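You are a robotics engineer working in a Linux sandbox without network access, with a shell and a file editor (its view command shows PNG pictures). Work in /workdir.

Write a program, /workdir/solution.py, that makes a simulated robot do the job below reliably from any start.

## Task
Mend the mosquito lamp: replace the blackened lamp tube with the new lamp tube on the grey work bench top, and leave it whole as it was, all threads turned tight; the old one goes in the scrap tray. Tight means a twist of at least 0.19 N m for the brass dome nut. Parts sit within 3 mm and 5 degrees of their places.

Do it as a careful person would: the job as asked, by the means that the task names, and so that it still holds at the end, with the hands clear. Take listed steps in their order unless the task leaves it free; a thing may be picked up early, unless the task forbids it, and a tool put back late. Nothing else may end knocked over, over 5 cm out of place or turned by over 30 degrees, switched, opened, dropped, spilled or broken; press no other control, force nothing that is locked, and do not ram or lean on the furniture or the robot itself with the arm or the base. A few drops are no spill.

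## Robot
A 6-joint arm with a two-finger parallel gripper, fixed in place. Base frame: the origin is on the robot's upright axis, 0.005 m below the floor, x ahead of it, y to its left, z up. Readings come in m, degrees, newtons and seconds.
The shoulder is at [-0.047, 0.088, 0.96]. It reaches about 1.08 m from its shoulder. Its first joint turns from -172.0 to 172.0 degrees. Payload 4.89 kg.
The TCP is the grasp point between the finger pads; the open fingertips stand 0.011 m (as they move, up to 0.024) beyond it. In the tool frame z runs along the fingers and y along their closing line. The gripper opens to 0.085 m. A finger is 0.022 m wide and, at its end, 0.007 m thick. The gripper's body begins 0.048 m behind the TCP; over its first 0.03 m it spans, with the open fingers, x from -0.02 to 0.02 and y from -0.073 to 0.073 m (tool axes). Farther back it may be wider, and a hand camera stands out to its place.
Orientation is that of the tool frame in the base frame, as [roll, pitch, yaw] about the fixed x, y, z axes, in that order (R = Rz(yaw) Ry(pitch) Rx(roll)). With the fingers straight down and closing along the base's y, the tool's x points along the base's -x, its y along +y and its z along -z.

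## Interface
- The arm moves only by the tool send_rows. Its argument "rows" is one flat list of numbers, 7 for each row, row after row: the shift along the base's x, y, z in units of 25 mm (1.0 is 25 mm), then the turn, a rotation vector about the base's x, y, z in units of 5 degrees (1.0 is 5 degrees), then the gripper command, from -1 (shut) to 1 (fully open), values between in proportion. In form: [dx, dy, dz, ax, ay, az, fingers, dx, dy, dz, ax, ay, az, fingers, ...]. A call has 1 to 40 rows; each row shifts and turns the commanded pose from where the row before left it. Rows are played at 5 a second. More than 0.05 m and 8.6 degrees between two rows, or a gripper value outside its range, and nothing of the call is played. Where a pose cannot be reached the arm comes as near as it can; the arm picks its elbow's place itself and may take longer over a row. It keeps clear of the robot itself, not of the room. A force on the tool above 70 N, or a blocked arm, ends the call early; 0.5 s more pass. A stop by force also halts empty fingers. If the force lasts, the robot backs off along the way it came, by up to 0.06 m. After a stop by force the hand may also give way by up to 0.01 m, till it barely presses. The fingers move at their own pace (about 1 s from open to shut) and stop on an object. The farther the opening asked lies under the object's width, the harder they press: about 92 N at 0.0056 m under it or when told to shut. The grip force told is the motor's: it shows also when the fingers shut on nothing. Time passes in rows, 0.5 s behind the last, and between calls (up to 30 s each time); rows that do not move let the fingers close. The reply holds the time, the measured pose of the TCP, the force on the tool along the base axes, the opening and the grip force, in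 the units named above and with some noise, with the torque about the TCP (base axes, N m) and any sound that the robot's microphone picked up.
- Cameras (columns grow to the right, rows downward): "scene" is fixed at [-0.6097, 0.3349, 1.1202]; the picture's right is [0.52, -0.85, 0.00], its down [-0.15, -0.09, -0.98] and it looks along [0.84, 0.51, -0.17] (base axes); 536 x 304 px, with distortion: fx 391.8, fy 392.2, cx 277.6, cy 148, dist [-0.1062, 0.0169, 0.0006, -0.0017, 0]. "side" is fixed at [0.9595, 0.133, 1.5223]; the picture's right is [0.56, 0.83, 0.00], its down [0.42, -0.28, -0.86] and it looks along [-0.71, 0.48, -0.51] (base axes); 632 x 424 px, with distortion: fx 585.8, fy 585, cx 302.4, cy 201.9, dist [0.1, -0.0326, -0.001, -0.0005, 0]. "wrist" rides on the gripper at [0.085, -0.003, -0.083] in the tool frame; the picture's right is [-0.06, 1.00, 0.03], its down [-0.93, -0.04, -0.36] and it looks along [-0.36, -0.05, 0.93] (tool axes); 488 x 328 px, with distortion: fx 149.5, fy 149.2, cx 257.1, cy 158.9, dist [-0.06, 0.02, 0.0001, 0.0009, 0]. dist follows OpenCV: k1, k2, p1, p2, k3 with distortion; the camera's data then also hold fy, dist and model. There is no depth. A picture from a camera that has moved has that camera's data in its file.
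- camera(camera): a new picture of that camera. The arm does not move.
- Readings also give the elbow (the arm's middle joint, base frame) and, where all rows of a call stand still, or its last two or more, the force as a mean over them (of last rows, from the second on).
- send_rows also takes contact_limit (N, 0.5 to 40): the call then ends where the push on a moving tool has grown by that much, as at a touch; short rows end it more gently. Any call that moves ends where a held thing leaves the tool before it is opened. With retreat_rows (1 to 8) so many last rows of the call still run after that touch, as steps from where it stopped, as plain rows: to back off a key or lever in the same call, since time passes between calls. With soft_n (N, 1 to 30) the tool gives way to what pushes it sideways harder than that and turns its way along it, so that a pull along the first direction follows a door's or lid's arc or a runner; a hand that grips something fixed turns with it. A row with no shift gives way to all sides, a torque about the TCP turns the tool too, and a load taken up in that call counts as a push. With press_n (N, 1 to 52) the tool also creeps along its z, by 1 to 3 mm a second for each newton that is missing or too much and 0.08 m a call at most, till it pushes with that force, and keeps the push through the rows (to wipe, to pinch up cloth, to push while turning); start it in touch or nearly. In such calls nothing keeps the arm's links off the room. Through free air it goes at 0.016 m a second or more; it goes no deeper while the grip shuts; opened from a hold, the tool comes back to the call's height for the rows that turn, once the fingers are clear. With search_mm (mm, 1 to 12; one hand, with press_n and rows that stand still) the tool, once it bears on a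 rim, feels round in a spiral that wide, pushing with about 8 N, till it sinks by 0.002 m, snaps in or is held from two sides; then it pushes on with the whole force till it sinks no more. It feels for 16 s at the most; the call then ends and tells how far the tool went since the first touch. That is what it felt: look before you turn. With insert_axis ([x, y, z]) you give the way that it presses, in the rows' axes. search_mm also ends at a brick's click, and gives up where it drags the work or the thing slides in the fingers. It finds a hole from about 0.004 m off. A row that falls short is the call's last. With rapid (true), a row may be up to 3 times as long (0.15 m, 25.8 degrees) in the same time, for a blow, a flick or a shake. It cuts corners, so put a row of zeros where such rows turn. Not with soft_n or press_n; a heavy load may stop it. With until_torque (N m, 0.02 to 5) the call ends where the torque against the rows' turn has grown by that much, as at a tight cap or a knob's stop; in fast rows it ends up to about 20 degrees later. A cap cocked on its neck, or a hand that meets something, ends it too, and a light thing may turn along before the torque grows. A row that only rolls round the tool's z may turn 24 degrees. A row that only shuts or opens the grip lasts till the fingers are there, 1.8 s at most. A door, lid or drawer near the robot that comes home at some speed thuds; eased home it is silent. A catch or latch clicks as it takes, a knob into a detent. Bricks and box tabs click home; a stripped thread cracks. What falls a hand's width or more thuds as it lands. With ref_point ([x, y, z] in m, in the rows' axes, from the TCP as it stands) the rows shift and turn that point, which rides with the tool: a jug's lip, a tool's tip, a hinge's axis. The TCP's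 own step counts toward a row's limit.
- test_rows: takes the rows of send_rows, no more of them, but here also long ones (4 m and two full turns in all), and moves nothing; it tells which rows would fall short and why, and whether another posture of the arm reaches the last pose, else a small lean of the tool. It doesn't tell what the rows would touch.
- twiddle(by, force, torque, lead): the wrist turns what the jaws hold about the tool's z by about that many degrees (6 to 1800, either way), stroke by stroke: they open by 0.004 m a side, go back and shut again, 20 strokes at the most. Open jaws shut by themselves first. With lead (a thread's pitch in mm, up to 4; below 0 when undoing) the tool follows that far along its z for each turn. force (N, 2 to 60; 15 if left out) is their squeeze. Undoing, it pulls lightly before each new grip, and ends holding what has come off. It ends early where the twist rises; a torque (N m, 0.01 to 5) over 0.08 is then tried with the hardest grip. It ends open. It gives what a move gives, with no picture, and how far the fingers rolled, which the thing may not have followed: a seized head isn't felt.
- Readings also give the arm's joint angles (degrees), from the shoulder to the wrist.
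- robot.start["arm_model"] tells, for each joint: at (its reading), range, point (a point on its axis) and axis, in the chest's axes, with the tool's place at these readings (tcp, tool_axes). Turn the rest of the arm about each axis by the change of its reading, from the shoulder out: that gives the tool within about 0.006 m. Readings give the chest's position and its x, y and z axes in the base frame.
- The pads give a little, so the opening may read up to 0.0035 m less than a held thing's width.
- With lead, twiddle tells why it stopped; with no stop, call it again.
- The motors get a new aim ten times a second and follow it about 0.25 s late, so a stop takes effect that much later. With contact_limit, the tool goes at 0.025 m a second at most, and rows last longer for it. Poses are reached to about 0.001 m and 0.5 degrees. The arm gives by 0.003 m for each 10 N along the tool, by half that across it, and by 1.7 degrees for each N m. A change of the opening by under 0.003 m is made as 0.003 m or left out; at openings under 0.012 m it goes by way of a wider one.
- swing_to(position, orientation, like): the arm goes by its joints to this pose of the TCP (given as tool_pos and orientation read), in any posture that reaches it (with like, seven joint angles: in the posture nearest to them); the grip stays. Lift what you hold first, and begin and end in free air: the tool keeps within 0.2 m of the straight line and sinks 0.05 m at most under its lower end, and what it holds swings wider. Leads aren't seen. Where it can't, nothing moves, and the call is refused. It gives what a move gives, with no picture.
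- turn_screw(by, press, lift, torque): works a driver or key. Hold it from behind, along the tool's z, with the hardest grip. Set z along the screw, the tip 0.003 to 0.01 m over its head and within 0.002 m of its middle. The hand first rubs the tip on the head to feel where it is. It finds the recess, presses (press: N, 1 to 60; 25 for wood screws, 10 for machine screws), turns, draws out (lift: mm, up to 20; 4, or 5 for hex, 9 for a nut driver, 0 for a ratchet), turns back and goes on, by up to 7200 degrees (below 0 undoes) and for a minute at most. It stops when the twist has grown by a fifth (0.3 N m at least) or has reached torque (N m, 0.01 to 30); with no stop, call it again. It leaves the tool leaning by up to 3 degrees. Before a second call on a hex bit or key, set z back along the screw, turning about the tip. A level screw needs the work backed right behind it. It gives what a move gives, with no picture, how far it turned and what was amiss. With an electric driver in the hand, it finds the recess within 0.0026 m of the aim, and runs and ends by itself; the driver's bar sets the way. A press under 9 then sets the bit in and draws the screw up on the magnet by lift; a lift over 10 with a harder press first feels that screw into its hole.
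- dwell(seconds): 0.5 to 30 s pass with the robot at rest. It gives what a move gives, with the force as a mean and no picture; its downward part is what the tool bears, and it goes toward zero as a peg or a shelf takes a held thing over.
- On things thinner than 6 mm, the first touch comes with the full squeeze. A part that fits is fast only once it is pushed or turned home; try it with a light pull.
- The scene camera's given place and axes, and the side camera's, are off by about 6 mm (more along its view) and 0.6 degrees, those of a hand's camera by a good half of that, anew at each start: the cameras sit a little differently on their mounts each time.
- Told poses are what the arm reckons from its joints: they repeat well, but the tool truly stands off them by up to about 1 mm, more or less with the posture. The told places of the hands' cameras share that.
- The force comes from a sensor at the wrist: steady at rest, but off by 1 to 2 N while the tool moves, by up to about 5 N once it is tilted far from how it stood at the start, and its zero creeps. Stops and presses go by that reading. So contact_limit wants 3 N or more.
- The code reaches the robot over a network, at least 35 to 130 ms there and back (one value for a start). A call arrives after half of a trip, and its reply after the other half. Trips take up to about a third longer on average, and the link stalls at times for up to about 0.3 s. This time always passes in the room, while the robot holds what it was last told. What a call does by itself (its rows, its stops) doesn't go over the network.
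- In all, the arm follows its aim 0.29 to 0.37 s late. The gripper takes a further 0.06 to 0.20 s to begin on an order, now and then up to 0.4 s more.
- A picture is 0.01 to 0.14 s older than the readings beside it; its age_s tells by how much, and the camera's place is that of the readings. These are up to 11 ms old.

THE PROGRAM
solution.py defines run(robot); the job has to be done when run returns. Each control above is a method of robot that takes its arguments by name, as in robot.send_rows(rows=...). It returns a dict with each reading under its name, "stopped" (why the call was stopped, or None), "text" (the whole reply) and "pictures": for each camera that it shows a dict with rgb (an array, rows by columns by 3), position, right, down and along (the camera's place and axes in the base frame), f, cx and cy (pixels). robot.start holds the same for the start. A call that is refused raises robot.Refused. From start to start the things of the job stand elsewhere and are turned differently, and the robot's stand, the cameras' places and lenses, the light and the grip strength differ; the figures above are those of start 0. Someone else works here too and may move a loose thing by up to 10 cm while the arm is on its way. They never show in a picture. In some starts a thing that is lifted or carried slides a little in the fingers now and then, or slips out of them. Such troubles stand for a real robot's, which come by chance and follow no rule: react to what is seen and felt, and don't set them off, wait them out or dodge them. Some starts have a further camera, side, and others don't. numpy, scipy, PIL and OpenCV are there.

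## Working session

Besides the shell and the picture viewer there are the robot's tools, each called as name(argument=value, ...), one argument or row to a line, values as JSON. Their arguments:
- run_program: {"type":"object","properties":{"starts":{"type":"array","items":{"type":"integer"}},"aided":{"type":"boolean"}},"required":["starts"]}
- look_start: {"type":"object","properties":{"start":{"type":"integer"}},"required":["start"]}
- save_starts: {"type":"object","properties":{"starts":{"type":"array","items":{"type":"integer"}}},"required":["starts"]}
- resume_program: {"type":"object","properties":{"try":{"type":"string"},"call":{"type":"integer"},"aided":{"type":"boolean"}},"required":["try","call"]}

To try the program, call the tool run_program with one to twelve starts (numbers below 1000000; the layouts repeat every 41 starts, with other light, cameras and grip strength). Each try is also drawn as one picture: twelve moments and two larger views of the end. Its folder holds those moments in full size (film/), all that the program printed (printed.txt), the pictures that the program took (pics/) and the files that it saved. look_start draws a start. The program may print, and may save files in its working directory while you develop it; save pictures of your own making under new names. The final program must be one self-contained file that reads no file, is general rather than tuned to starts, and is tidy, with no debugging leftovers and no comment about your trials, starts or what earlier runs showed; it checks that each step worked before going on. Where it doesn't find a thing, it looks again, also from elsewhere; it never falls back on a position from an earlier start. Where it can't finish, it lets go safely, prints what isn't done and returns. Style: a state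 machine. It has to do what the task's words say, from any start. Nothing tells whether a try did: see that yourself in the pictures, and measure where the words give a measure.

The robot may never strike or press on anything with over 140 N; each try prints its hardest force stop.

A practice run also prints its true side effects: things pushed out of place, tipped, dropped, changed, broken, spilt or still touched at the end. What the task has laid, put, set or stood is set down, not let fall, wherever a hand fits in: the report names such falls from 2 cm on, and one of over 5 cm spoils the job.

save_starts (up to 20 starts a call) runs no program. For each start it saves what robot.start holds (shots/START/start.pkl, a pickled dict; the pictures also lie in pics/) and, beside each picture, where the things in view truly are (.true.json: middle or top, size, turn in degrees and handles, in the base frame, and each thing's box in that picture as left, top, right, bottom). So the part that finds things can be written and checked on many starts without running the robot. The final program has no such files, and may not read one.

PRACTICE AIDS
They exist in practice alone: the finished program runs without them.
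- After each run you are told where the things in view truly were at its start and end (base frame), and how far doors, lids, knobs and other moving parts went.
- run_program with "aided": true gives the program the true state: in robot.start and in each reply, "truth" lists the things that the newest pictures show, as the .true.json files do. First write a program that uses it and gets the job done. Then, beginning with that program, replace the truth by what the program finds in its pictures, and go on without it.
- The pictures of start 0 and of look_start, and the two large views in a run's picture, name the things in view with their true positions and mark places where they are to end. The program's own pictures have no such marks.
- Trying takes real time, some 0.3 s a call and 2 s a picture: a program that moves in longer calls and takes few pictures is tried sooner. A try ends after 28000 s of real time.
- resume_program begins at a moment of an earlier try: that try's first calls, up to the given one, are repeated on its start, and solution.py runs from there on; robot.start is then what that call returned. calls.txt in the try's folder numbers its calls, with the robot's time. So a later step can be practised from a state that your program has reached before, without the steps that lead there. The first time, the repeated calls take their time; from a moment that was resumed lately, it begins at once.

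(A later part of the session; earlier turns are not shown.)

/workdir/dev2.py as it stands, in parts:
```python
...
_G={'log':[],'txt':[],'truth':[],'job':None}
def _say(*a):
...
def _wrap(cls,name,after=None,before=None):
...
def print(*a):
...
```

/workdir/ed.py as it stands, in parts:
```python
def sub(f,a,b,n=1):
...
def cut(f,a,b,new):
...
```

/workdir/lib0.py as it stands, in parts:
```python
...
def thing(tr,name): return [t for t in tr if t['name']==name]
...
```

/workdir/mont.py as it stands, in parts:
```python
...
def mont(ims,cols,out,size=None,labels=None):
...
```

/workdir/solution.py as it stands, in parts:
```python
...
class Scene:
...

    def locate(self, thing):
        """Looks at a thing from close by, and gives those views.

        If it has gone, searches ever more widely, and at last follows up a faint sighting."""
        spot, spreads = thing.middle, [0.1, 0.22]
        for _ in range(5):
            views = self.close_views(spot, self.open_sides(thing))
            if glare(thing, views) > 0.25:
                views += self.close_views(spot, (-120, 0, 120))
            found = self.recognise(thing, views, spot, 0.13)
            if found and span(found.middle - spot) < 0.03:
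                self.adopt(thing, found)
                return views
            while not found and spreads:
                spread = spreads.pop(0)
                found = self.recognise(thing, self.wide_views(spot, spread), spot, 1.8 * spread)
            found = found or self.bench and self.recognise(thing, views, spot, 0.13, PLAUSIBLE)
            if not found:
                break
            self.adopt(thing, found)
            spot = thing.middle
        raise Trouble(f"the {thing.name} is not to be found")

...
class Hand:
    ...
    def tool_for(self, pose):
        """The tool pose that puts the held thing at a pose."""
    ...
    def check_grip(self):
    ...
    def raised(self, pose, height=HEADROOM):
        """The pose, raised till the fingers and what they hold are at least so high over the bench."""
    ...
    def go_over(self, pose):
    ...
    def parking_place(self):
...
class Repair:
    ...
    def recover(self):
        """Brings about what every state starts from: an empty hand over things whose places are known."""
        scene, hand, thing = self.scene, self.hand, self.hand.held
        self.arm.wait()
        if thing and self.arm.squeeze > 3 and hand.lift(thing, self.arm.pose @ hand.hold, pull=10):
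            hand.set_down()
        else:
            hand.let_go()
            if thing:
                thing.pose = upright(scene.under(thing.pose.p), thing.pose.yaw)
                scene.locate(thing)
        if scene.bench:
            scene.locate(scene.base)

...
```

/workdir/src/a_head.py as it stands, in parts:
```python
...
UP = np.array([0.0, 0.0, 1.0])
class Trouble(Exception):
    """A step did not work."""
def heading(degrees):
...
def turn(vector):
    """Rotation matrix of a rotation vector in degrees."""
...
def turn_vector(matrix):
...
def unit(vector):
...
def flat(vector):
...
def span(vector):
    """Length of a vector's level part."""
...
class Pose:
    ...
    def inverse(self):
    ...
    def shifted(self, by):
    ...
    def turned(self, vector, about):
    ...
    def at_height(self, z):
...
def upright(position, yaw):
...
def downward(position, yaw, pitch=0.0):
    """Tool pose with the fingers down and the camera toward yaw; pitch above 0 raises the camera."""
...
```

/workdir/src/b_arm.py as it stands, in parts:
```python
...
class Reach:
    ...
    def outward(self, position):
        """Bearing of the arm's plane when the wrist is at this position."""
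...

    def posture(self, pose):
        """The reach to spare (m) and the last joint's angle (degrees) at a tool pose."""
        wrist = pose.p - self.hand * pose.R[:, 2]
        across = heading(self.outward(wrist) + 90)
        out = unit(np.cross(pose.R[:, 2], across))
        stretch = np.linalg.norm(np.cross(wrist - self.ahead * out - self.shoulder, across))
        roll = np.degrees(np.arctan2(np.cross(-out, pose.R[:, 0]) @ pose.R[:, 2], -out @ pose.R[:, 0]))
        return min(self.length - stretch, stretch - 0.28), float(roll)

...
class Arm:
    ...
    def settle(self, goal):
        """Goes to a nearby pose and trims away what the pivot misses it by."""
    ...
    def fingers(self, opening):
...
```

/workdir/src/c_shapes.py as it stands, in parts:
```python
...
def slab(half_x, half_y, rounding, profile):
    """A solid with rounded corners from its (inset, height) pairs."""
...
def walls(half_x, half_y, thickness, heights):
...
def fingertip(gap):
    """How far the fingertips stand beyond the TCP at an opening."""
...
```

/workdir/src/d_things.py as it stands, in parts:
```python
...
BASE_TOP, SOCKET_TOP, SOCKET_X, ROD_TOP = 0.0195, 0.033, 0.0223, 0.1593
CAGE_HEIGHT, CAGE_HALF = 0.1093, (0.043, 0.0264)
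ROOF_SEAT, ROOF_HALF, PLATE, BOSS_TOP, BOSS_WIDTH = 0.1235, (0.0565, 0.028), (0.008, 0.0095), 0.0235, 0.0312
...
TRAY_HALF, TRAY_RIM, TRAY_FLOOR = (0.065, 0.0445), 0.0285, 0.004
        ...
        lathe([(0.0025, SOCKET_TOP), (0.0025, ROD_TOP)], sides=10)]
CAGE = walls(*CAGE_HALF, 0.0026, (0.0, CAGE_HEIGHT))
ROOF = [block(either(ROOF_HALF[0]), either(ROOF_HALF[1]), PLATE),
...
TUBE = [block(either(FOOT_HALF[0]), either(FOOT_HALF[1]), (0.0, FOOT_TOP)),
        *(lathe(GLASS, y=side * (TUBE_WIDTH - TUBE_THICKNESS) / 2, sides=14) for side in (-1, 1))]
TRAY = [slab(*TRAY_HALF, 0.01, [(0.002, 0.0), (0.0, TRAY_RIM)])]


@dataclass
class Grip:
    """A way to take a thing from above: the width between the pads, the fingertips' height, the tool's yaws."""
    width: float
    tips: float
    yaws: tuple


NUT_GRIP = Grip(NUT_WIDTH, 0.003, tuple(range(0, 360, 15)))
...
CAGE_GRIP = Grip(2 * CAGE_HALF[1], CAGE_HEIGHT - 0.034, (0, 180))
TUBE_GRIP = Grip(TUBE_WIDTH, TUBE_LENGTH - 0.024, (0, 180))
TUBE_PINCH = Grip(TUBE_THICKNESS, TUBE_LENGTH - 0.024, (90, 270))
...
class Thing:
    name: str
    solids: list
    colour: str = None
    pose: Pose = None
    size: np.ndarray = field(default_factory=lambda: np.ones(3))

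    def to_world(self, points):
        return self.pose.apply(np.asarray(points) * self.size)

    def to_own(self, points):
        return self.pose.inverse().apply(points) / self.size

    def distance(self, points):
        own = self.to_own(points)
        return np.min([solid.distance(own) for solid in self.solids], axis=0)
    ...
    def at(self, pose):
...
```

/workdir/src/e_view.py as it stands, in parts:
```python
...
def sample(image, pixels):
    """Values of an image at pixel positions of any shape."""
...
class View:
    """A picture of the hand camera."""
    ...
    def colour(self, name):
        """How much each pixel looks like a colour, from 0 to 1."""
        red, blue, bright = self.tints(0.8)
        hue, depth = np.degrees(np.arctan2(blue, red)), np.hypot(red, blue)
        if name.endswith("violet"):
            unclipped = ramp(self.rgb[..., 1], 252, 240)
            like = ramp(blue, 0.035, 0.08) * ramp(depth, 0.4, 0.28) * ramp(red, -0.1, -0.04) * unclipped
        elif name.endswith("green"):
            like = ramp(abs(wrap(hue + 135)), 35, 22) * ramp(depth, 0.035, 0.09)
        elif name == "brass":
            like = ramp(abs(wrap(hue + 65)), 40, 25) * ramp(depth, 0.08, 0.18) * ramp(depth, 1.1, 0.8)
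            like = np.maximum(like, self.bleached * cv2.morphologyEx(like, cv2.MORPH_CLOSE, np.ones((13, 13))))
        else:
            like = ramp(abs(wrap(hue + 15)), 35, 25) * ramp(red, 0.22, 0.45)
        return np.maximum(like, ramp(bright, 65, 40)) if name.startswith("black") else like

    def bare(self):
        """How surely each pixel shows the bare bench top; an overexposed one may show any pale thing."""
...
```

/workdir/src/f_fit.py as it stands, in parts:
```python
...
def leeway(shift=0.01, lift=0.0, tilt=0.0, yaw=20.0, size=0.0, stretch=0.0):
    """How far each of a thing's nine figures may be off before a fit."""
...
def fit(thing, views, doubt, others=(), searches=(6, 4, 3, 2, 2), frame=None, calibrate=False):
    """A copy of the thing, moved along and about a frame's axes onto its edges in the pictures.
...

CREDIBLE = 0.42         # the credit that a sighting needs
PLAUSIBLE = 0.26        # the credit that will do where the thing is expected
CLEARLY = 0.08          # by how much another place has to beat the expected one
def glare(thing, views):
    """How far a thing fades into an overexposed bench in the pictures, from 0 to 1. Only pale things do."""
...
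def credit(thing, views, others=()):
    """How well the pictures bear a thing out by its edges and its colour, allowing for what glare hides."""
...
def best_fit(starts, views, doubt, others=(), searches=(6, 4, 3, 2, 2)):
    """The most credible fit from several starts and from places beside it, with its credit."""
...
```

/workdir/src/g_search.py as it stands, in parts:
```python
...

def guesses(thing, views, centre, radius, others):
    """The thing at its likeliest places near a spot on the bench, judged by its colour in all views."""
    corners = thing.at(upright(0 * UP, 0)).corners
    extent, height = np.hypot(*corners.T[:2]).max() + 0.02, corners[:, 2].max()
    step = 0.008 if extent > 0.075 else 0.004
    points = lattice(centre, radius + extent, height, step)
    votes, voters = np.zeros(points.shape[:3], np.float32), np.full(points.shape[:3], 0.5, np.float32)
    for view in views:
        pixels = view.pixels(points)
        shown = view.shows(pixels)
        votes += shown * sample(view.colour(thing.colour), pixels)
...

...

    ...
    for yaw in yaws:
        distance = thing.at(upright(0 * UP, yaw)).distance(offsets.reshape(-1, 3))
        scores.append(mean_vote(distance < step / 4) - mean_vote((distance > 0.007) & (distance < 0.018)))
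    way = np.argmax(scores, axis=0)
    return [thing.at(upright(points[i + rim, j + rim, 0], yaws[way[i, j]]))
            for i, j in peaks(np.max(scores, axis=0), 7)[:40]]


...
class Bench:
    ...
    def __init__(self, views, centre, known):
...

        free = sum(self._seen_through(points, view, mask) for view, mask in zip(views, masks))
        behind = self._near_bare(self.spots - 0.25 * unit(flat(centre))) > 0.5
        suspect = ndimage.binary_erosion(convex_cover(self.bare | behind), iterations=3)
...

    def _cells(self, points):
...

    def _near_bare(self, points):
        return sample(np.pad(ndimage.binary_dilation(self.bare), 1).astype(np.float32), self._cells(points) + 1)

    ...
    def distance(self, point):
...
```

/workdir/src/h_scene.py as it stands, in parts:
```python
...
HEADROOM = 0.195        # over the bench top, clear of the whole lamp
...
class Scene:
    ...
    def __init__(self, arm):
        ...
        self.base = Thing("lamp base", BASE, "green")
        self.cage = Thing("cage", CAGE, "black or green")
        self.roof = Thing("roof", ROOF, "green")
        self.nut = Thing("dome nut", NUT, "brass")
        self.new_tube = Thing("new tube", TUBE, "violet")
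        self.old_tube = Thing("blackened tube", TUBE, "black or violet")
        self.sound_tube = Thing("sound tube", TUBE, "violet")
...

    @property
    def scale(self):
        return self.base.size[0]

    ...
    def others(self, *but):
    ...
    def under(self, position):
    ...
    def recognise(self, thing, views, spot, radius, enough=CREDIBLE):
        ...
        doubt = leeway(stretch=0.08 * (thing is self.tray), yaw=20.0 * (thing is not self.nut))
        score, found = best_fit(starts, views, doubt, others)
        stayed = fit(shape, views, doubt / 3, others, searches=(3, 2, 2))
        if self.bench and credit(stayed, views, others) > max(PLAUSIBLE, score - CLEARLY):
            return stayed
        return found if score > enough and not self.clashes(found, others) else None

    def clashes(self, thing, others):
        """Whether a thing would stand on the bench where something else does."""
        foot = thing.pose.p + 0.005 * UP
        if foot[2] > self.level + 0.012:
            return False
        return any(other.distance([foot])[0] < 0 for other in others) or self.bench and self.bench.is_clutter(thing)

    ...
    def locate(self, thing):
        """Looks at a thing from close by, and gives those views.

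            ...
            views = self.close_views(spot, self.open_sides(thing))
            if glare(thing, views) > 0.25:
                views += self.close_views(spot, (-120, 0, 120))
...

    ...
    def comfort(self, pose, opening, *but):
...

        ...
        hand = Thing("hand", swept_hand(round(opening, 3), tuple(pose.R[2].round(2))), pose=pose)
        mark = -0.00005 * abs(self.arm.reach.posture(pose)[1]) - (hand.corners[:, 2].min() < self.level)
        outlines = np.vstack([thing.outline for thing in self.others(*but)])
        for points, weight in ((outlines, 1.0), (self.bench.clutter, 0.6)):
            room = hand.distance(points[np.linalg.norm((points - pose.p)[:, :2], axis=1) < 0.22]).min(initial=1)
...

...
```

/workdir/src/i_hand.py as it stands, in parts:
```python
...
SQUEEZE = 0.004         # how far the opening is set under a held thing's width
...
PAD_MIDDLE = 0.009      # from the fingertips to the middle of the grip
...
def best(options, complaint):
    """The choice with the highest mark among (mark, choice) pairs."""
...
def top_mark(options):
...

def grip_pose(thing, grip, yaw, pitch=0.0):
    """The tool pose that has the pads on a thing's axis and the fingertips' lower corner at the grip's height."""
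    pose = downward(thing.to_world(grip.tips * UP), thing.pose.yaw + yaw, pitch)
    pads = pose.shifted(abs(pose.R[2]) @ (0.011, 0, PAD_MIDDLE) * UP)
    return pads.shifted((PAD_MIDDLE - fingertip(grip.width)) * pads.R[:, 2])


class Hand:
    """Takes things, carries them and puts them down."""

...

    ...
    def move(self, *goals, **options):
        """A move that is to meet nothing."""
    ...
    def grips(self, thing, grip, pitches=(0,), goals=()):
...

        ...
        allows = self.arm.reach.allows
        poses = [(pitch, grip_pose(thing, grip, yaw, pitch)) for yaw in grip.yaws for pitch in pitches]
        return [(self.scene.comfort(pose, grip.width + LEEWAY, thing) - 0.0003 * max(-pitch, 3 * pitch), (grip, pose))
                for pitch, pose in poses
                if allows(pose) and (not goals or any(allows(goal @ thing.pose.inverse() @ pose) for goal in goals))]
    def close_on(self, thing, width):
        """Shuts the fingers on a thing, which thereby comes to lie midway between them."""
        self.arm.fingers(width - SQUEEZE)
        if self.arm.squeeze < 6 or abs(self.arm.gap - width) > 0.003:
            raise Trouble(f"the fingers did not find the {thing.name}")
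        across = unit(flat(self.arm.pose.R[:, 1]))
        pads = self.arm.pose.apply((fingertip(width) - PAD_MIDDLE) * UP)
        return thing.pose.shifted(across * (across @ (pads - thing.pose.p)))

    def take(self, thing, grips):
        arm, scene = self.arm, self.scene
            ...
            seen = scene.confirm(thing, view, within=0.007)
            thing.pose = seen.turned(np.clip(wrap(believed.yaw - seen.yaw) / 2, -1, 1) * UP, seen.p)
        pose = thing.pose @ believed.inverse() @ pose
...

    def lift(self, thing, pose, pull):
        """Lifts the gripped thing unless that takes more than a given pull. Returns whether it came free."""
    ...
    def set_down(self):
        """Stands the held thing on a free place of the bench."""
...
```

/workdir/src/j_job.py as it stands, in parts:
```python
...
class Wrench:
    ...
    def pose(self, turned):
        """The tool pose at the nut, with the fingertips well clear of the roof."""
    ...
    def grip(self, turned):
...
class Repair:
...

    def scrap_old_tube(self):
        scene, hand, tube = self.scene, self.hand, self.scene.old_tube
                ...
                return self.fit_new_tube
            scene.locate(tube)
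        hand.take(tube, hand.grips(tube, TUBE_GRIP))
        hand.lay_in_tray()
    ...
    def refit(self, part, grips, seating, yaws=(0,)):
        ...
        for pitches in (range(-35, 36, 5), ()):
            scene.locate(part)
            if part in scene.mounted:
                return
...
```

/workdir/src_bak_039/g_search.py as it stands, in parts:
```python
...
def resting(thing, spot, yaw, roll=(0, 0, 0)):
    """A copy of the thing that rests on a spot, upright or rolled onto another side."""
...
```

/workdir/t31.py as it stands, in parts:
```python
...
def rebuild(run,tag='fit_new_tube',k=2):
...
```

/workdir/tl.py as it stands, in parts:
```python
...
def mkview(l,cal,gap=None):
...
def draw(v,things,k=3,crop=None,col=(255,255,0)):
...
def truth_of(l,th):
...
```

View /workdir/v/a.png

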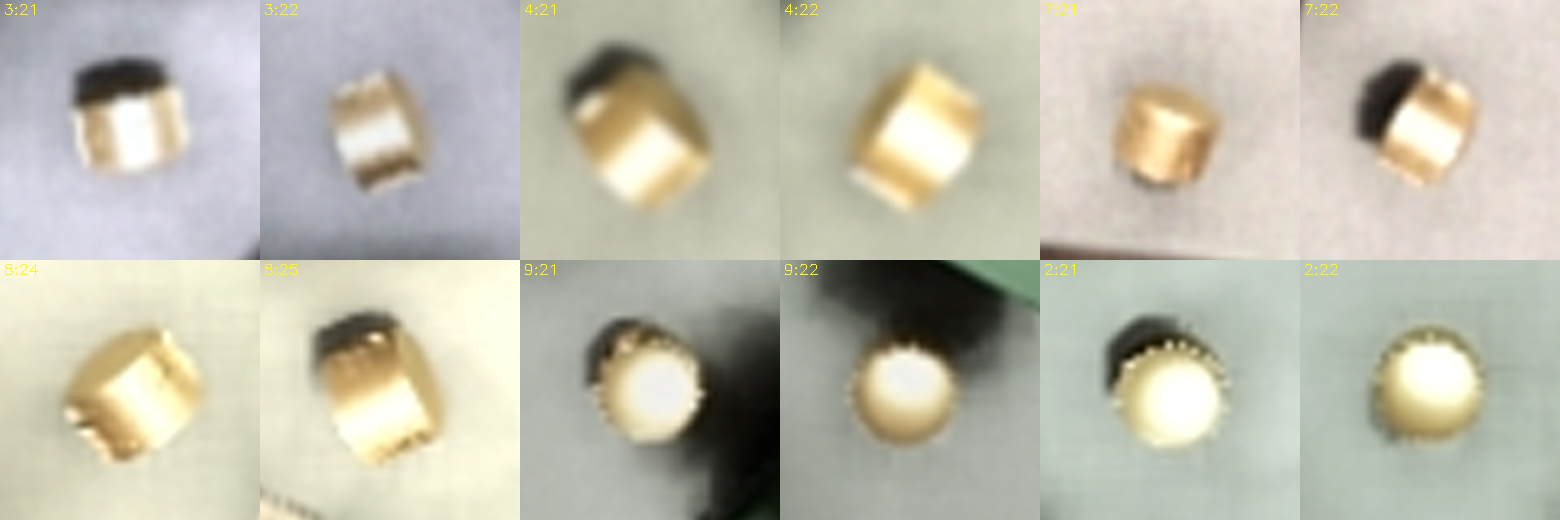

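```bash
cd /workdir && cat ed.py && python - <<'E'
from ed import *
sub('d_things','''    colour: str = None
    pose: Pose = None
    size: np.ndarray = field(default_factory=lambda: np.ones(3))
''','''    colour: str = None
    pose: Pose = None
    size: np.ndarray = field(default_factory=lambda: np.ones(3))
    sides: tuple = ()
''')
sub('d_things','''    @property
    def corners(self):''','''    def resting(self, side):
        """The thing's pose over the origin when it is tipped over by a turn onto a level top."""
        tipped = self.at(Pose(0 * UP, turn(side)))
        return tipped.pose.shifted(-flat(tipped.middle) - tipped.corners[:, 2].min() * UP)

    @property
    def lies(self):
        return self.pose.tilt > 45

    @property
    def corners(self):''')
sub('d_things','''TRAY = [slab(*TRAY_HALF, 0.01, [(0.002, 0.0), (0.0, TRAY_RIM)])]
''','''TRAY = [slab(*TRAY_HALF, 0.01, [(0.002, 0.0), (0.0, TRAY_RIM)])]

# The turns that take an upright part onto each of the sides that it can lie on.
STANDING = (0, 0, 0)
CAGE_SIDES, NUT_SIDES, TUBE_SIDES = ((0, 90, 0), (90, 0, 0)), ((0, 87, 0),), ((0, 92, 0), (93, 0, 0))
''')
sub('g_search','''def guesses(thing, views, centre, radius, others):
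    """The thing at its likeliest places near a spot on the bench, judged by its colour in all views."""
    corners = thing.at(upright(0 * UP, 0)).corners
''','''def guesses(thing, views, centre, radius, others, side=STANDING):
    """The thing at its likeliest places near a spot on the bench, judged by its colour in all views."""
    rest = thing.resting(side)
    corners = thing.at(rest).corners
''')
sub('g_search','''        distance = thing.at(upright(0 * UP, yaw)).distance(''','''        distance = thing.at(upright(0 * UP, yaw) @ rest).distance(''')
sub('g_search','''yaws[way[i, j]]))
''','''yaws[way[i, j]]) @ rest)
''')
sub('h_scene','''        self.cage = Thing("cage", CAGE, "black or green")''','''        self.cage = Thing("cage", CAGE, "black or green", sides=CAGE_SIDES)''')
sub('h_scene','''NUT, "brass")''','''NUT, "brass", sides=NUT_SIDES)''')
sub('h_scene','''Thing("new tube", TUBE, "violet")''','''Thing("new tube", TUBE, "violet", sides=TUBE_SIDES)''')
sub('h_scene','''TUBE, "black or violet")''','''TUBE, "black or violet", sides=TUBE_SIDES)''')
E
cat > t60.py <<'E'
# lying recognition on the drop runs
from t31 import *
import re
def setb(S,l):
    S.mounted=set()
    for t in S.parts+[S.tray]:
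        if t.name in l['belief']:
            p,R,size,m=l['belief'][t.name]; t.pose=Pose(p,R); t.size=size
            if m: S.mounted.add(t)
ims=[];lab=[]
for d in sorted(glob.glob('runs/049_*'))+sorted(glob.glob('runs/050_*')):
    run=d[5:]; L,S,H,i=rebuild(run,'remove_nut',0)
    for m in re.finditer(r'DROP (.*) d \d+ z (\d+) tilt (\d+) pics (\d+)',open(d+'/dev.txt').read()):
        name,z,tilt,k=m[1],int(m[2]),int(m[3]),int(m[4])
        if sys.argv[1] not in name: continue
        setb(S,L[k]); th=[t for t in S.parts if t.name==name][0]; V=[mkview(l,S.calibration) for l in L[k:k+2]]
        tr=truth_of(L[k],th); c=np.array(tr['centre']); others=S.others(th); out=[]; t0=time.time()
        for side in (STANDING,)+th.sides:
            st=[s for s in guesses(th,V,S.under(c),0.13,others,side) if not S.clashes(s,others)][:3]
            st=[s.at(s.pose.turned(y*UP,s.middle)) for s in st for y in range(0,360,45)]
            sc,f=best_fit(st,V,leeway(),others)
            if f is None: out.append((0,0,th)); continue
            fl=fit(f.at(f.pose.turned(180*UP,f.middle)),V,leeway(),others)
            out.append((sc,credit(fl,V,others),f))
        b=max(out,key=lambda o:o[0])[2]
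        print(run,name,'z',z,'tilt',tilt,' | '.join('%.2f/%.2f e%.0f'%(a,fl,1e3*np.linalg.norm(f.middle-c)) for a,fl,f in out),'OK' if np.linalg.norm(b.middle-c)<0.004 and abs(b.pose.tilt-tilt)<10 else 'BAD','%.1fs'%(time.time()-t0))
        if tilt>45 or b.lies:
            for v in V: ims.append(draw(v,[b],260/float(sys.argv[2]),(c,float(sys.argv[2]),float(sys.argv[2])),col=(0,255,255))); lab.append(run[9:])
mont(ims,6,'v/a.png',labels=lab)
E
python t60.py nut 40; cp v/a.png v/b.png; python t60.py tube 80;  cp v/a.png v/c.png; python t60.py cage 130
```

```text
def sub(f,a,b,n=1):
    p='/workdir/'+f if f.endswith('dev2.py') else '/workdir/src/'+f+'.py'; s=open(p).read()
    assert s.count(a)>=1 and (n==0 or s.count(a)==n),(f,a[:60],s.count(a))
    open(p,'w').write(s.replace(a,b))
def cut(f,a,b,new):
    p='/workdir/'+f if f.endswith('dev2.py') else '/workdir/src/'+f+'.py'; s=open(p).read()
    i=s.index(a); j=s.index(b,i+1) if b else len(s)
    open(p,'w').write(s[:i]+new+s[j:])
049_start10 dome nut z 10 tilt 0 0.59/0.50 e1 | 0.57/0.53 e4 OK 3.3s
049_start2 dome nut z 12 tilt 0 0.66/0.66 e2 | 0.58/0.53 e3 OK 3.0s
049_start3 dome nut z 14 tilt 86 0.53/0.53 e6 | 0.52/0.42 e2 BAD 1.4s
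049_start4 dome nut z 14 tilt 88 0.47/0.46 e5 | 0.65/0.54 e1 OK 1.4s
049_start5 dome nut z 10 tilt 0 0.69/0.69 e1 | 0.60/0.55 e4 OK 2.9s
049_start7 dome nut z 14 tilt 86 0.51/0.51 e5 | 0.67/0.59 e1 OK 2.7s
049_start8 dome nut z 14 tilt 86 0.50/0.49 e4 | 0.63/0.54 e1 OK 1.8s
049_start9 dome nut z 12 tilt 0 0.63/0.62 e2 | 0.55/0.48 e4 OK 1.5s
049_start10 blackened tube z 46 tilt 0 0.41/0.40 e139 | 0.31/0.23 e109 | 0.45/0.49 e149 BAD 6.6s
049_start10 new tube z 46 tilt 0 0.64/0.64 e1 | 0.23/0.15 e54 | 0.34/0.30 e33 OK 4.4s
049_start2 blackened tube z 9 tilt 92 0.48/0.49 e103 | 0.29/0.29 e132 | 0.44/0.56 e7 BAD 5.8s
049_start2 new tube z 9 tilt 92 0.32/0.33 e40 | 0.91/0.62 e2 | 0.63/0.58 e8 OK 5.1s
049_start3 blackened tube z 50 tilt 0 0.43/0.43 e137 | 0.34/0.31 e139 | 0.44/0.39 e132 BAD 5.8s
049_start3 new tube z 8 tilt 92 0.31/0.30 e41 | 0.65/0.40 e1 | 0.52/0.38 e27 OK 5.1s
049_start4 blackened tube z 8 tilt 92 0.30/0.30 e48 | 0.54/0.37 e2 | 0.38/0.39 e7 OK 5.3s
049_start4 new tube z 15 tilt 93 0.35/0.35 e45 | 0.33/0.27 e58 | 0.29/0.24 e58 BAD 5.1s
049_start5 blackened tube z 7 tilt 92 0.34/0.34 e45 | 0.58/0.43 e4 | 0.49/0.56 e10 BAD 5.8s
049_start7 blackened tube z 48 tilt 0 0.65/0.65 e0 | 0.46/0.39 e126 | 0.48/0.48 e118 OK 5.5s
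049_start7 new tube z 15 tilt 93 0.26/0.25 e53 | 0.44/0.38 e9 | 0.64/0.54 e25 BAD 3.4s
049_start8 blackened tube z 8 tilt 92 0.39/0.38 e50 | 0.25/0.17 e153 | 0.52/0.43 e7 BAD 5.4s
049_start8 new tube z 49 tilt 0 0.83/0.83 e0 | 0.39/0.28 e59 | 0.38/0.37 e36 OK 5.0s
049_start9 blackened tube z 48 tilt 0 0.41/0.41 e148 | 0.40/0.37 e189 | 0.49/0.47 e108 BAD 5.9s
049_start9 new tube z 9 tilt 92 0.39/0.40 e48 | 0.78/0.52 e2 | 0.52/0.50 e9 OK 5.2s
049_start10 cage z 52 tilt 0 0.72/0.72 e1 | 0.52/0.52 e16 | 0.47/0.47 e135 OK 7.3s
049_start2 cage z 44 tilt 90 0.38/0.41 e11 | 0.76/0.76 e2 | 0.33/0.32 e61 OK 6.6s
049_start3 cage z 45 tilt 90 0.40/0.39 e19 | 0.41/0.54 e6 | 0.40/0.41 e24 BAD 7.3s
049_start4 cage z 56 tilt 0 0.62/0.62 e1 | 0.38/0.38 e30 | 0.42/0.42 e41 OK 7.3s
049_start5 cage z 26 tilt 90 0.33/0.33 e31 | 0.48/0.49 e147 | 0.80/0.80 e1 OK 7.7s
049_start7 cage z 55 tilt 0 0.68/0.67 e0 | 0.42/0.41 e92 | 0.33/0.30 e144 OK 7.4s
049_start8 cage z 40 tilt 90 0.35/0.35 e24 | 0.42/0.42 e29 | 0.37/0.38 e19 BAD 8.0s
049_start9 cage z 54 tilt 0 0.72/0.72 e1 | 0.52/0.52 e18 | 0.41/0.40 e38 OK 6.9s
```

View /workdir/v/c.png

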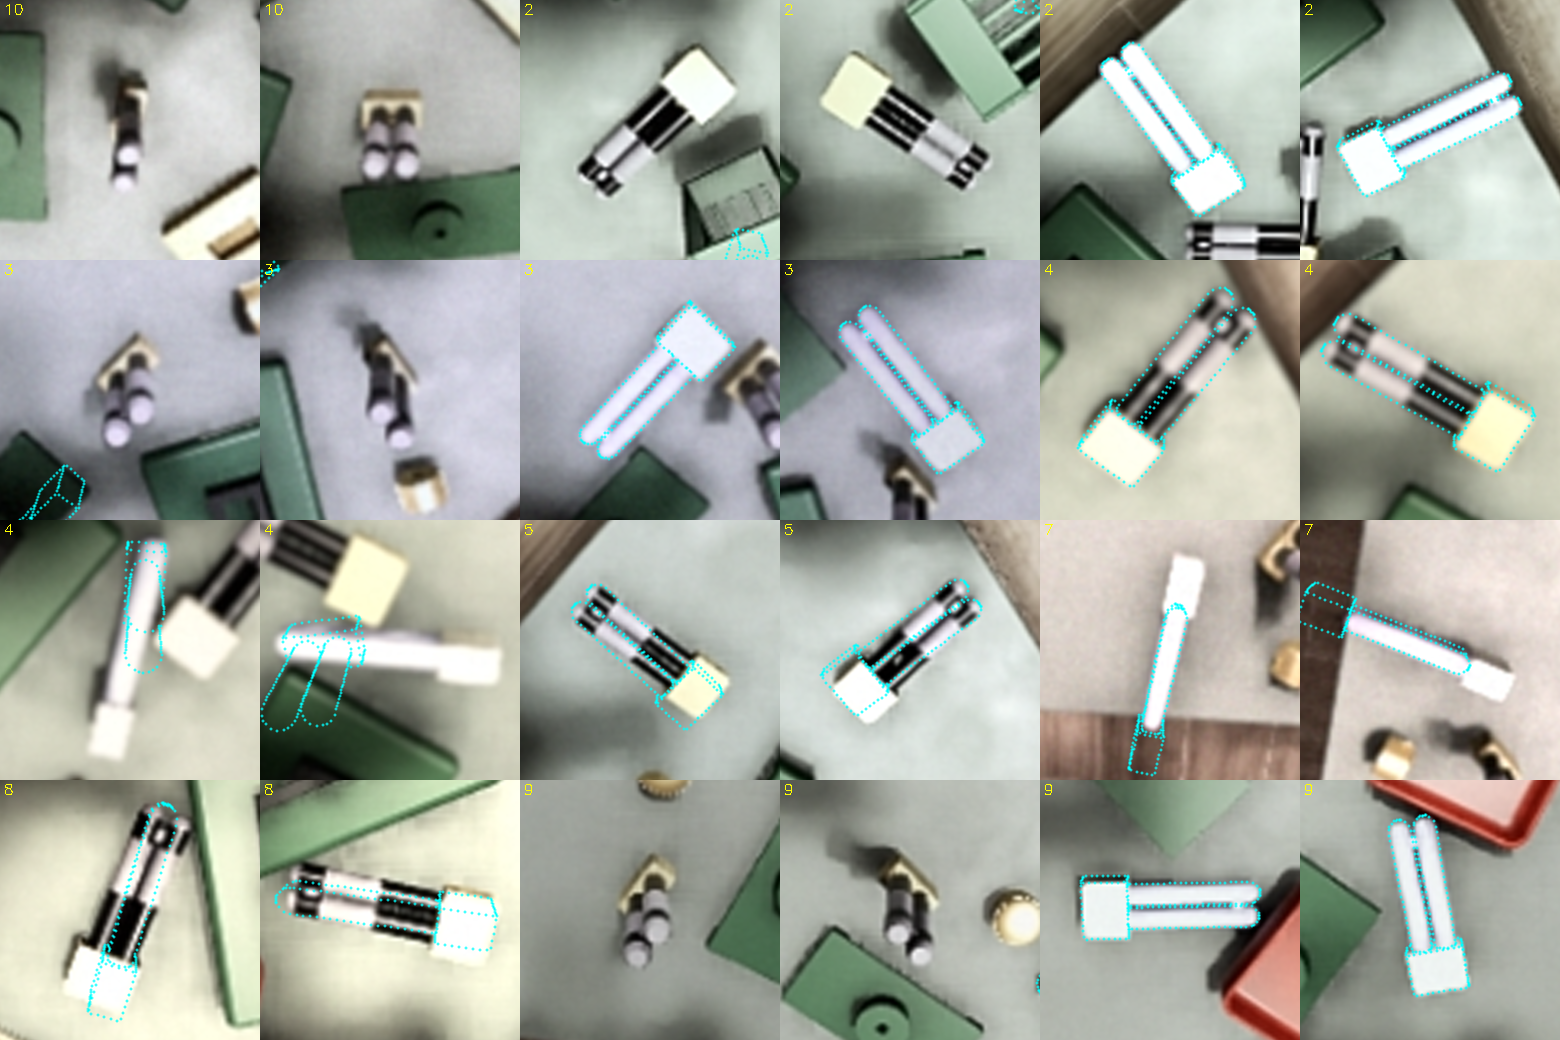

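View /workdir/v/a.png

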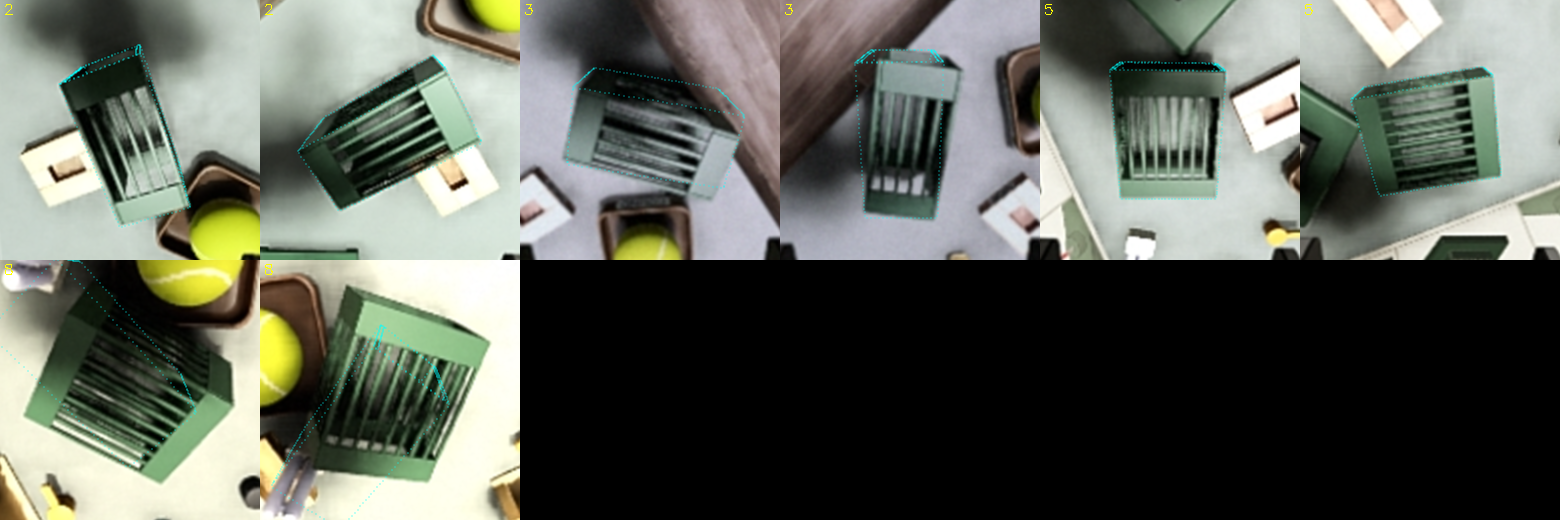

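```bash
cd /workdir && python - <<'E'
s=open('t60.py').read()
s=s.replace('''            st=[s for s in guesses(th,V,S.under(c),0.13,others,side) if not S.clashes(s,others)][:3]
            st=[s.at(s.pose.turned(y*UP,s.middle)) for s in st for y in range(0,360,45)]
''','''            st=[th.at(s.pose) for s in guesses(replace(th,colour='any'),V,S.under(c),0.13,others,side)]
            st=[s for s in st if sample(S.bench.bare.astype(np.float32),S.bench._cells(s.middle))>0.5 and not S.clashes(s,others)][:3]
            ge.append(' '.join('%.0f'%(1e3*span(s.middle-c)) for s in st))
            rng=np.random.default_rng(0)
            st=[s.at(s.pose.turned(y*UP,s.middle).shifted(flat(rng.normal(0,0.008,2)))) for s in st for y in list(range(0,360,45))*5]
''').replace("out=[]; t0","out=[]; ge=[]; t0").replace("'%.1fs'%(time.time()-t0))","'%.1fs'%(time.time()-t0),ge)")
s=s.replace("ims=[];lab=[]","""ims=[];lab=[]
_c=View.colour
View.colour=lambda s,n:(1-s.bare()).astype(np.float32) if n=='any' else _c(s,n)""")
open('t61.py','w').write(s)
E
(python t61.py tube 80 > o1.txt; cp v/a.png v/c.png) & (python t61.py nut 40 > o2.txt; python t61.py cage 130 >> o2.txt); wait; cat o1.txt o2.txt | cut -c10-
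```

```text
10 blackened tube z 46 tilt 0 0.64/0.64 e1 | 0.23/0.23 e131 | 0.39/0.38 e131 OK 25.7s ['0 99 102', '107 107 100', '105 130 104']
10 new tube z 46 tilt 0 0.64/0.64 e1 | 0.27/0.19 e48 | 0.29/0.19 e51 OK 25.3s ['122 0 157', '32 20 139', '28 43 123']
2 blackened tube z 9 tilt 92 0.50/0.51 e101 | 0.72/0.36 e2 | 0.54/0.44 e6 OK 24.9s ['107 90 67', '0 40 90', '9 43 52']
2 new tube z 9 tilt 92 0.30/0.29 e148 | 0.91/0.62 e2 | 0.52/0.42 e80 OK 24.6s ['125 148 120', '100 46 77', '156 104 58']
3 blackened tube z 50 tilt 0 0.66/0.66 e2 | 0.31/0.31 e136 | 0.44/0.38 e133 OK 24.1s ['4 124 154', '130 16 36', '123 34 138']
3 new tube z 8 tilt 92 0.47/0.47 e61 | 0.65/0.40 e1 | 0.54/0.44 e7 OK 23.3s ['139 34 29', '4 133 40', '125 0 40']
4 blackened tube z 8 tilt 92 0.23/0.22 e43 | 0.52/0.38 e2 | 0.46/0.37 e9 OK 23.1s ['24 170 134', '6 32 170', '8 170 118']
4 new tube z 15 tilt 93 0.38/0.37 e34 | 0.47/0.30 e60 | 0.76/0.54 e1 OK 24.7s ['31 28 9', '8 34 49', '4 123 49']
5 blackened tube z 7 tilt 92 0.34/0.33 e140 | 0.70/0.43 e1 | 0.49/0.56 e10 OK 25.4s ['17 130 92', '6 61 52', '8 126 107']
7 blackened tube z 48 tilt 0 0.65/0.65 e0 | 0.32/0.29 e53 | 0.30/0.27 e47 OK 25.4s ['4 57 81', '13 44 45', '32 43 38']
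7 new tube z 15 tilt 93 0.34/0.34 e47 | 0.45/0.37 e11 | 0.86/0.61 e1 OK 25.1s ['29 60 95', '0 45 81', '0 67 48']
8 blackened tube z 8 tilt 92 0.43/0.43 e41 | 0.69/0.42 e1 | 0.49/0.48 e10 OK 25.0s ['8 115 25', '0 170 131', '9 113 45']
8 new tube z 49 tilt 0 0.84/0.83 e0 | 0.40/0.28 e50 | 0.37/0.42 e38 OK 26.2s ['4 181 85', '32 34 25', '181 29 37']
9 blackened tube z 48 tilt 0 0.65/0.65 e1 | 0.22/0.16 e42 | 0.25/0.17 e34 OK 24.0s ['0 73 45', '6 32 43', '24 9 44']
9 new tube z 9 tilt 92 0.40/0.29 e164 | 0.78/0.52 e2 | 0.53/0.44 e38 OK 24.0s ['29 34 143', '4 161 129', '6 57 100']
10 dome nut z 10 tilt 0 0.61/0.60 e1 | 0.56/0.53 e4 OK 12.9s ['0 161 99', '0 99 109']
2 dome nut z 12 tilt 0 0.67/0.64 e2 | 0.59/0.52 e3 OK 10.8s ['0 145 147', '4 142']
3 dome nut z 14 tilt 86 0.53/0.53 e6 | 0.53/0.49 e2 BAD 12.6s ['6 84 147', '6 173 148']
4 dome nut z 14 tilt 88 0.47/0.47 e5 | 0.65/0.54 e1 OK 13.0s ['4 139 132', '4 142 132']
5 dome nut z 10 tilt 0 0.69/0.70 e1 | 0.60/0.57 e4 OK 12.5s ['4 130 122', '4 134 122']
7 dome nut z 14 tilt 86 0.51/0.50 e5 | 0.67/0.59 e1 OK 4.5s ['6', '4']
8 dome nut z 14 tilt 86 0.50/0.50 e4 | 0.65/0.54 e1 OK 12.3s ['0 129 120', '0 126 176']
9 dome nut z 12 tilt 0 0.63/0.62 e2 | 0.23/0.24 e182 OK 12.9s ['140 133 4', '129 161 95']
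10 cage z 52 tilt 0 0.72/0.72 e1 | 0.41/0.42 e17 | 0.44/0.44 e43 OK 27.8s ['4 12 47', '8 48 69', '18 85 64']
2 cage z 44 tilt 90 0.41/0.41 e11 | 0.76/0.76 e2 | 0.47/0.47 e33 OK 27.4s ['4 32 66', '0 64 143', '29 137 134']
3 cage z 45 tilt 90 0.38/0.38 e32 | 0.63/0.63 e2 | 0.33/0.35 e80 OK 24.3s ['23 8 29', '0 48', '16 93 72']
4 cage z 56 tilt 0 0.62/0.62 e1 | 0.32/0.32 e25 | 0.41/0.40 e35 OK 27.7s ['20 6 49', '11 130 129', '24 62 79']
5 cage z 26 tilt 90 0.34/0.33 e54 | 0.36/0.37 e18 | 0.80/0.80 e1 OK 30.3s ['22 61 130', '25 181 128', '16 62 86']
7 cage z 55 tilt 0 0.67/0.67 e0 | 0.42/0.43 e30 | 0.38/0.38 e40 OK 29.7s ['6 48 103', '29 107 153', '96 11 142']
8 cage z 40 tilt 90 0.35/0.35 e29 | 0.38/0.38 e31 | 0.62/0.62 e14 BAD 29.7s ['11 24 133', '32 115 129', '11 94 132']
9 cage z 54 tilt 0 0.41/0.42 e21 | 0.45/0.45 e17 | 0.47/0.47 e43 BAD 27.0s ['23 145 65', '18 49 68', '11 122']
```

```bash
cd /workdir && python - <<'E'
from ed import *
# --- seeing
sub('e_view','''        """How much each pixel looks like a colour, from 0 to 1."""
''','''        """How much each pixel looks like a colour, from 0 to 1."""
        if name == "any":
            return np.float32(1 - self.bare())
''')
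sub('f_fit','''CREDIBLE = 0.42 ''','''CONVINCING = 0.58       # the credit beyond which a part is not thought to have toppled
CREDIBLE = 0.42 ''')
sub('g_search','''    def _near_bare(self, points):''','''    def near_bare(self, points):''')
sub('g_search','self._near_bare(','self.near_bare(',2)
sub('h_scene','''        score, found = best_fit(starts, views, doubt, others)
        stayed =''','''        score, found = best_fit(starts, views, doubt, others)
        if thing.sides and (score < CONVINCING or found.lies):
            rival_score, rival = best_fit(self.tumbled(thing, views, spot, radius), views, leeway(), others)
            if rival_score > max(score, CREDIBLE) + CLEARLY * (not thing.lies):
                score, found = rival_score, rival
        stayed =''')
sub('h_scene','''    def clashes(self, thing, others):
        """Whether a thing would stand on the bench where something else does."""
        foot = thing.pose.p + 0.005 * UP
        if foot[2] > self.level + 0.012:
            return False
''','''    def tumbled(self, thing, views, spot, radius):
        """The thing on each of its sides and turned every way, strewn round whatever is new on the bench."""
        others, scatter = self.others(thing), np.random.default_rng(0)
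        sought, starts = replace(thing, colour="any") if self.bench else thing, []
        for side in (STANDING,) + thing.sides:
            places = [thing.at(guess.pose) for guess in guesses(sought, views, self.under(spot), radius, others, side)
                      if not self.bench or self.bench.near_bare(guess.middle) > 0.99]
            for place in [place for place in places if not self.clashes(place, others)][:3]:
                for yaw in range(0, 1440, 45):
                    shift = flat(scatter.normal(0, 0.08 * np.ptp(place.corners, axis=0).max(), 2))
                    starts.append(thing.at(place.pose.turned(yaw * UP, place.middle).shifted(shift)))
        return starts

    def clashes(self, thing, others):
        """Whether a thing would stand on the bench where something else does."""
        if thing.corners[:, 2].min() > self.level + 0.007:
            return False
        foot = self.under(thing.middle) + 0.005 * UP
''')
sub('h_scene','''            if glare(thing, views) > 0.25:''','''            if glare(thing, views) > 0.25 or thing.lies:''')
sub('h_scene','''        mark = -0.00005 * abs(self.arm.reach.posture(pose)[1]) - (hand.corners[:, 2].min() < self.level)
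''','''        mark = -0.00005 * abs(self.arm.reach.posture(pose)[1]) - (hand.corners[:, 2].min() < self.level)
        mark -= 0.5 * max(0.0, self.level + HEADROOM - self.arm.reach.forearm_end(pose)[0][2])
''')
cut('b_arm','''    def posture(self, pose):''','''        roll = np.degrees''','''    def forearm_end(self, pose):
        """Where the forearm ends at a tool pose, the way on to the wrist, and the normal of the arm's plane."""
        wrist = pose.p - self.hand * pose.R[:, 2]
        across = heading(self.outward(wrist) + 90)
        out = unit(np.cross(pose.R[:, 2], across))
        return wrist - self.ahead * out, out, across

    def posture(self, pose):
        """The reach to spare (m) and the last joint's angle (degrees) at a tool pose."""
        end, out, across = self.forearm_end(pose)
        stretch = np.linalg.norm(np.cross(end - self.shoulder, across))
''')
# --- gripping
sub('d_things','''    """A way to take a thing from above: the width between the pads, the fingertips' height, the tool's yaws."""
    width: float
    tips: float
    yaws: tuple
''','''    """A way to take a thing by its top."""
    width: float            # between the pads
    tips: float             # the fingertips' height over the thing's foot
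    yaws: tuple             # of the tool against the thing
    aside: float = 0.0      # from the thing's axis along the closing line
''')
sub('d_things','''TUBE_GRIP = ''','''CAGE_BY_END = replace(CAGE_GRIP, tips=CAGE_HEIGHT - 0.024)
CAGE_BY_WALL = Grip(CAGE_WALL, CAGE_HEIGHT - 0.017, (90, 270), CAGE_HALF[0] - CAGE_WALL / 2)
TUBE_GRIP = ''')
sub('d_things','CAGE_HEIGHT, CAGE_HALF = 0.1093, (0.043, 0.0264)','CAGE_HEIGHT, CAGE_HALF, CAGE_WALL = 0.1093, (0.043, 0.0264), 0.0026')
sub('d_things','walls(*CAGE_HALF, 0.0026,','walls(*CAGE_HALF, CAGE_WALL,')
cut('i_hand','def grip_pose(','class Hand:','''def grip_pose(thing, grip, yaw, pitch=0.0):
    """The tool pose that has the fingertips' corner at the grip's height on a thing, yet clear of what bears it."""
    corner, own = (0.011, 0, PAD_MIDDLE), downward(0 * UP, yaw, pitch).R
    pads = thing.pose @ Pose(thing.size * (grip.tips * UP + grip.aside * own[:, 1]) + abs(own[2]) @ corner * UP, own)
    pads = pads.at_height(max(pads.p[2], thing.corners[:, 2].min() + 0.001 + abs(pads.R[2]) @ corner))
    return pads.shifted((PAD_MIDDLE - fingertip(grip.width)) * pads.R[:, 2])


''')
sub('i_hand','''        poses = [(pitch, grip_pose(thing, grip, yaw, pitch)) for yaw in grip.yaws for pitch in pitches]
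''','''        poses = [(pitch, grip_pose(thing, grip, yaw, pitch)) for yaw in grip.yaws for pitch in pitches]
        poses = [(pitch, pose) for pitch, pose in poses if pose.tilt > 120 and abs(pose.R[2, 1]) < 0.1]
''')
cut('i_hand','''        """Shuts the fingers on a thing, which''','''    def take(''','''        self.arm.fingers(width - SQUEEZE)
        if self.arm.squeeze < 6 or abs(self.arm.gap - width) > 0.003:
            raise Trouble(f"the fingers did not find the {thing.name}")

''')
cut('i_hand','''            thing.pose = seen.turned(np.clip''','''    def lift(''','''            thing.pose = seen.turned(np.clip(turn_vector(believed.R @ seen.R.T) / 2, -1, 1), seen.middle)
        pose = thing.pose @ believed.inverse() @ pose
        behind = pose.shifted(-0.025 * pose.R[:, 2])
        self.move(behind.at_height(arm.aim.p[2]))
        self.move(behind, pose, step=0.002, contact_limit=4)
        arm.settle(pose)
        self.close_on(thing, width)
        across = unit(flat(pose.R[:, 1]))
        centred = thing.pose.shifted(across * (across @ (arm.pose.p - pose.p)))
        if thing.solids is not TUBE:
            arm.fingers(width - 2 * SQUEEZE)
        if not self.lift(thing, centred, pull=8):
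            raise Trouble(f"the {thing.name} does not come free")

''')
# --- job
sub('j_job','''            scene.locate(tube)
        hand.take(tube''','''            self.find_standing(tube)
        hand.take(tube''')
sub('j_job','''            scene.locate(part)
            if part in scene.mounted:''','''            self.find_standing(part)
            if part in scene.mounted:''')
sub('j_job','''    def scrap_old_tube(self):''','''    def find_standing(self, part):
        """Finds a loose part. If it has toppled, takes it by its top with a leaning hand and stands it up."""
        scene, hand = self.scene, self.hand
        grips = {scene.cage: (CAGE_BY_END, CAGE_BY_WALL), scene.nut: (NUT_GRIP,)}.get(part, (TUBE_GRIP, TUBE_PINCH))
        scene.locate(part)
        if part.lies:
            ways = []
            for end in (0, 180) if part is scene.cage else (0,):
                part.pose = part.pose.turned(end * UP, part.middle)
                options = [option for grip in grips for option in hand.grips(part, grip, (-35, 55))]
                ways.append((top_mark(options), (part.pose, options)))
            part.pose, options = best(ways, "")
            hand.take(part, options)
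            hand.set_down()
            scene.locate(part)

    def scrap_old_tube(self):''')
E
awk 'length>120' src/*.py; cat t42.py
```

```text
# replay every recognise call offline; with 'm' pretend that the belief is off by up to 10 cm
from t31 import *; import re
moved='m' in sys.argv; rng=np.random.default_rng(1)
runs=[r.split('/')[-1] for p in sys.argv[1:] for r in sorted(glob.glob('runs/'+p))]
n=bad=0
for run in runs:
    try: L,S,H,_=rebuild(run,'fit_new_tube',0)
    except IndexError: continue
    for line in open(f'runs/{run}/dev.txt'):
        m=re.search(r'recognise (.*?) pic (\d+) (\d+)',line)
        if not m: continue
        name,i,k=m.group(1),int(m.group(2)),int(m.group(3)); l=L[i]
        if l['tag']=='survey_bench' or run.endswith('270') and i>84: continue
        if name in('lamp base','scrap tray') and rng.random()<0.8: continue
        S.mounted=set()
        for t in S.parts+[S.tray]:
            if t.name in l['belief']:
                p,R,size,mo=l['belief'][t.name]; t.pose=Pose(p,R); t.size=size
                if mo: S.mounted.add(t)
        for t in S.mounted: S.seats[t]=S.base.to_own(t.pose.p)
        th=[t for t in S.parts+[S.tray] if t.name==name][0]
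        T=truth_of(l,th); true=np.array(T['centre']) if T else th.middle
        if moved:
            if th in S.mounted: continue
            th.pose=th.pose.turned(rng.uniform(-30,30)*UP,th.pose.p).shifted(rng.uniform(0.01,0.1)*heading(rng.uniform(0,360)))
        V=[mkview(x,S.calibration) for x in L[i-k+1:i+1]]
        t0=time.time(); f=S.recognise(th,V,th.middle,0.13); n+=1
        e=span(f.middle-true)*1e3 if f else None
        c=credit(f,V,S.subject(th)[1]) if f else 0
        if not f or e>4 or c<0.45 or T and name!="dome nut" and abs(wrap(f.pose.yaw-T["yaw"],180))>5: bad+=1; print(run,i,name,'err',e and round(e,1),'credit %.2f'%c,'belief off %.0f'%(span(th.middle-true)*1e3),'%.1fs'%(time.time()-t0),flush=True)
print(n,bad)
```

```bash
cd /workdir && python - <<'E'
from ed import *
sub('i_hand','-1, 1), seen.middle)','-1, 1), thing.middle)')
sub('h_scene','def locate(self, thing):','def locate(self, thing, fallen=False):')
sub('h_scene','if glare(thing, views) > 0.25 or thing.lies:','if fallen or thing.lies or glare(thing, views) > 0.25:')
sub('h_scene','if found and span(found.middle - spot) < 0.03:','if found and span(found.middle - spot) < 0.03 and found.lies == thing.lies:')
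sub('j_job','''                scene.locate(thing)
        if scene.bench:''','''                scene.locate(thing, fallen=True)
        if scene.bench:''')
E
cat > dev6.py <<'E'

# ===== practice only: let a part fall to try the recovery
_G['fell']=set()
def _fall(r,s,pose):
    th=s.held
    k=int(abs(s.arm.robot.start['pictures']['wrist']['cx'])*1000)%2
    if th and th.name in (('dome nut','blackened tube'),('cage','new tube'))[k] and th.name not in _G['fell']:
        _G['fell'].add(th.name)
        goal=s.parking_place(); s.go_over(s.tool_for(goal))
        s.arm.move(s.raised(s.tool_for(goal),0.08 if th.name!='dome nut' else 0.15).turned(15*heading(np.random.uniform(0,360)),s.arm.aim.p-0.15*UP),rest=2)
        s.arm.fingers(s.arm.gap+0.005); _say('FALL',th.name); s.check_grip()
_wrap(Hand,'go_over',_fall)
E
cat src/*.py dev2.py dev6.py > solution.py && python -c "import solution" && echo ok; (python t42.py '047*' > o1.txt & python t42.py '048*' > o2.txt; wait; cat o1.txt o2.txt)
```

```text
ok
Still running in the background as job /tmp/bash_jobs.1000/a58daca0efe6 (pid 16181).
```

```bash
cd /workdir && cat o1.txt o2.txt; grep -h "recognise \(dome\|new\|cage\)" runs/04[578]*/dev.txt | sed 's/.*recognise \(.*\) pic [0-9]* [0-9]* \(0\.[0-9]\).*/\1 \2/' | sort | uniq -c
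```

```text
047_start313 31 scrap tray err 4.7 credit 0.70 belief off 5 0.7s
65 1
048_start330 31 scrap tray err 5.2 credit 0.74 belief off 6 0.7s
048_start334 64 cage err 19.5 credit 0.66 belief off 119 23.8s
048_start334 72 cage err 17.2 credit 0.38 belief off 17 24.2s
048_start334 77 cage err 5.9 credit 0.51 belief off 17 25.8s
048_start336 63 dome nut err 4.4 credit 0.49 belief off 4 11.0s
69 5
      7 cage 0.3
      5 cage 0.4
      1 cage 0.5
     22 cage 0.6
     13 cage 0.7
      2 dome nut 0.4
     18 dome nut 0.5
     19 dome nut 0.6
      1 dome nut 0.7
      1 new tube 0.4
     20 new tube 0.5
     53 new tube 0.6
      8 new tube 0.7
```

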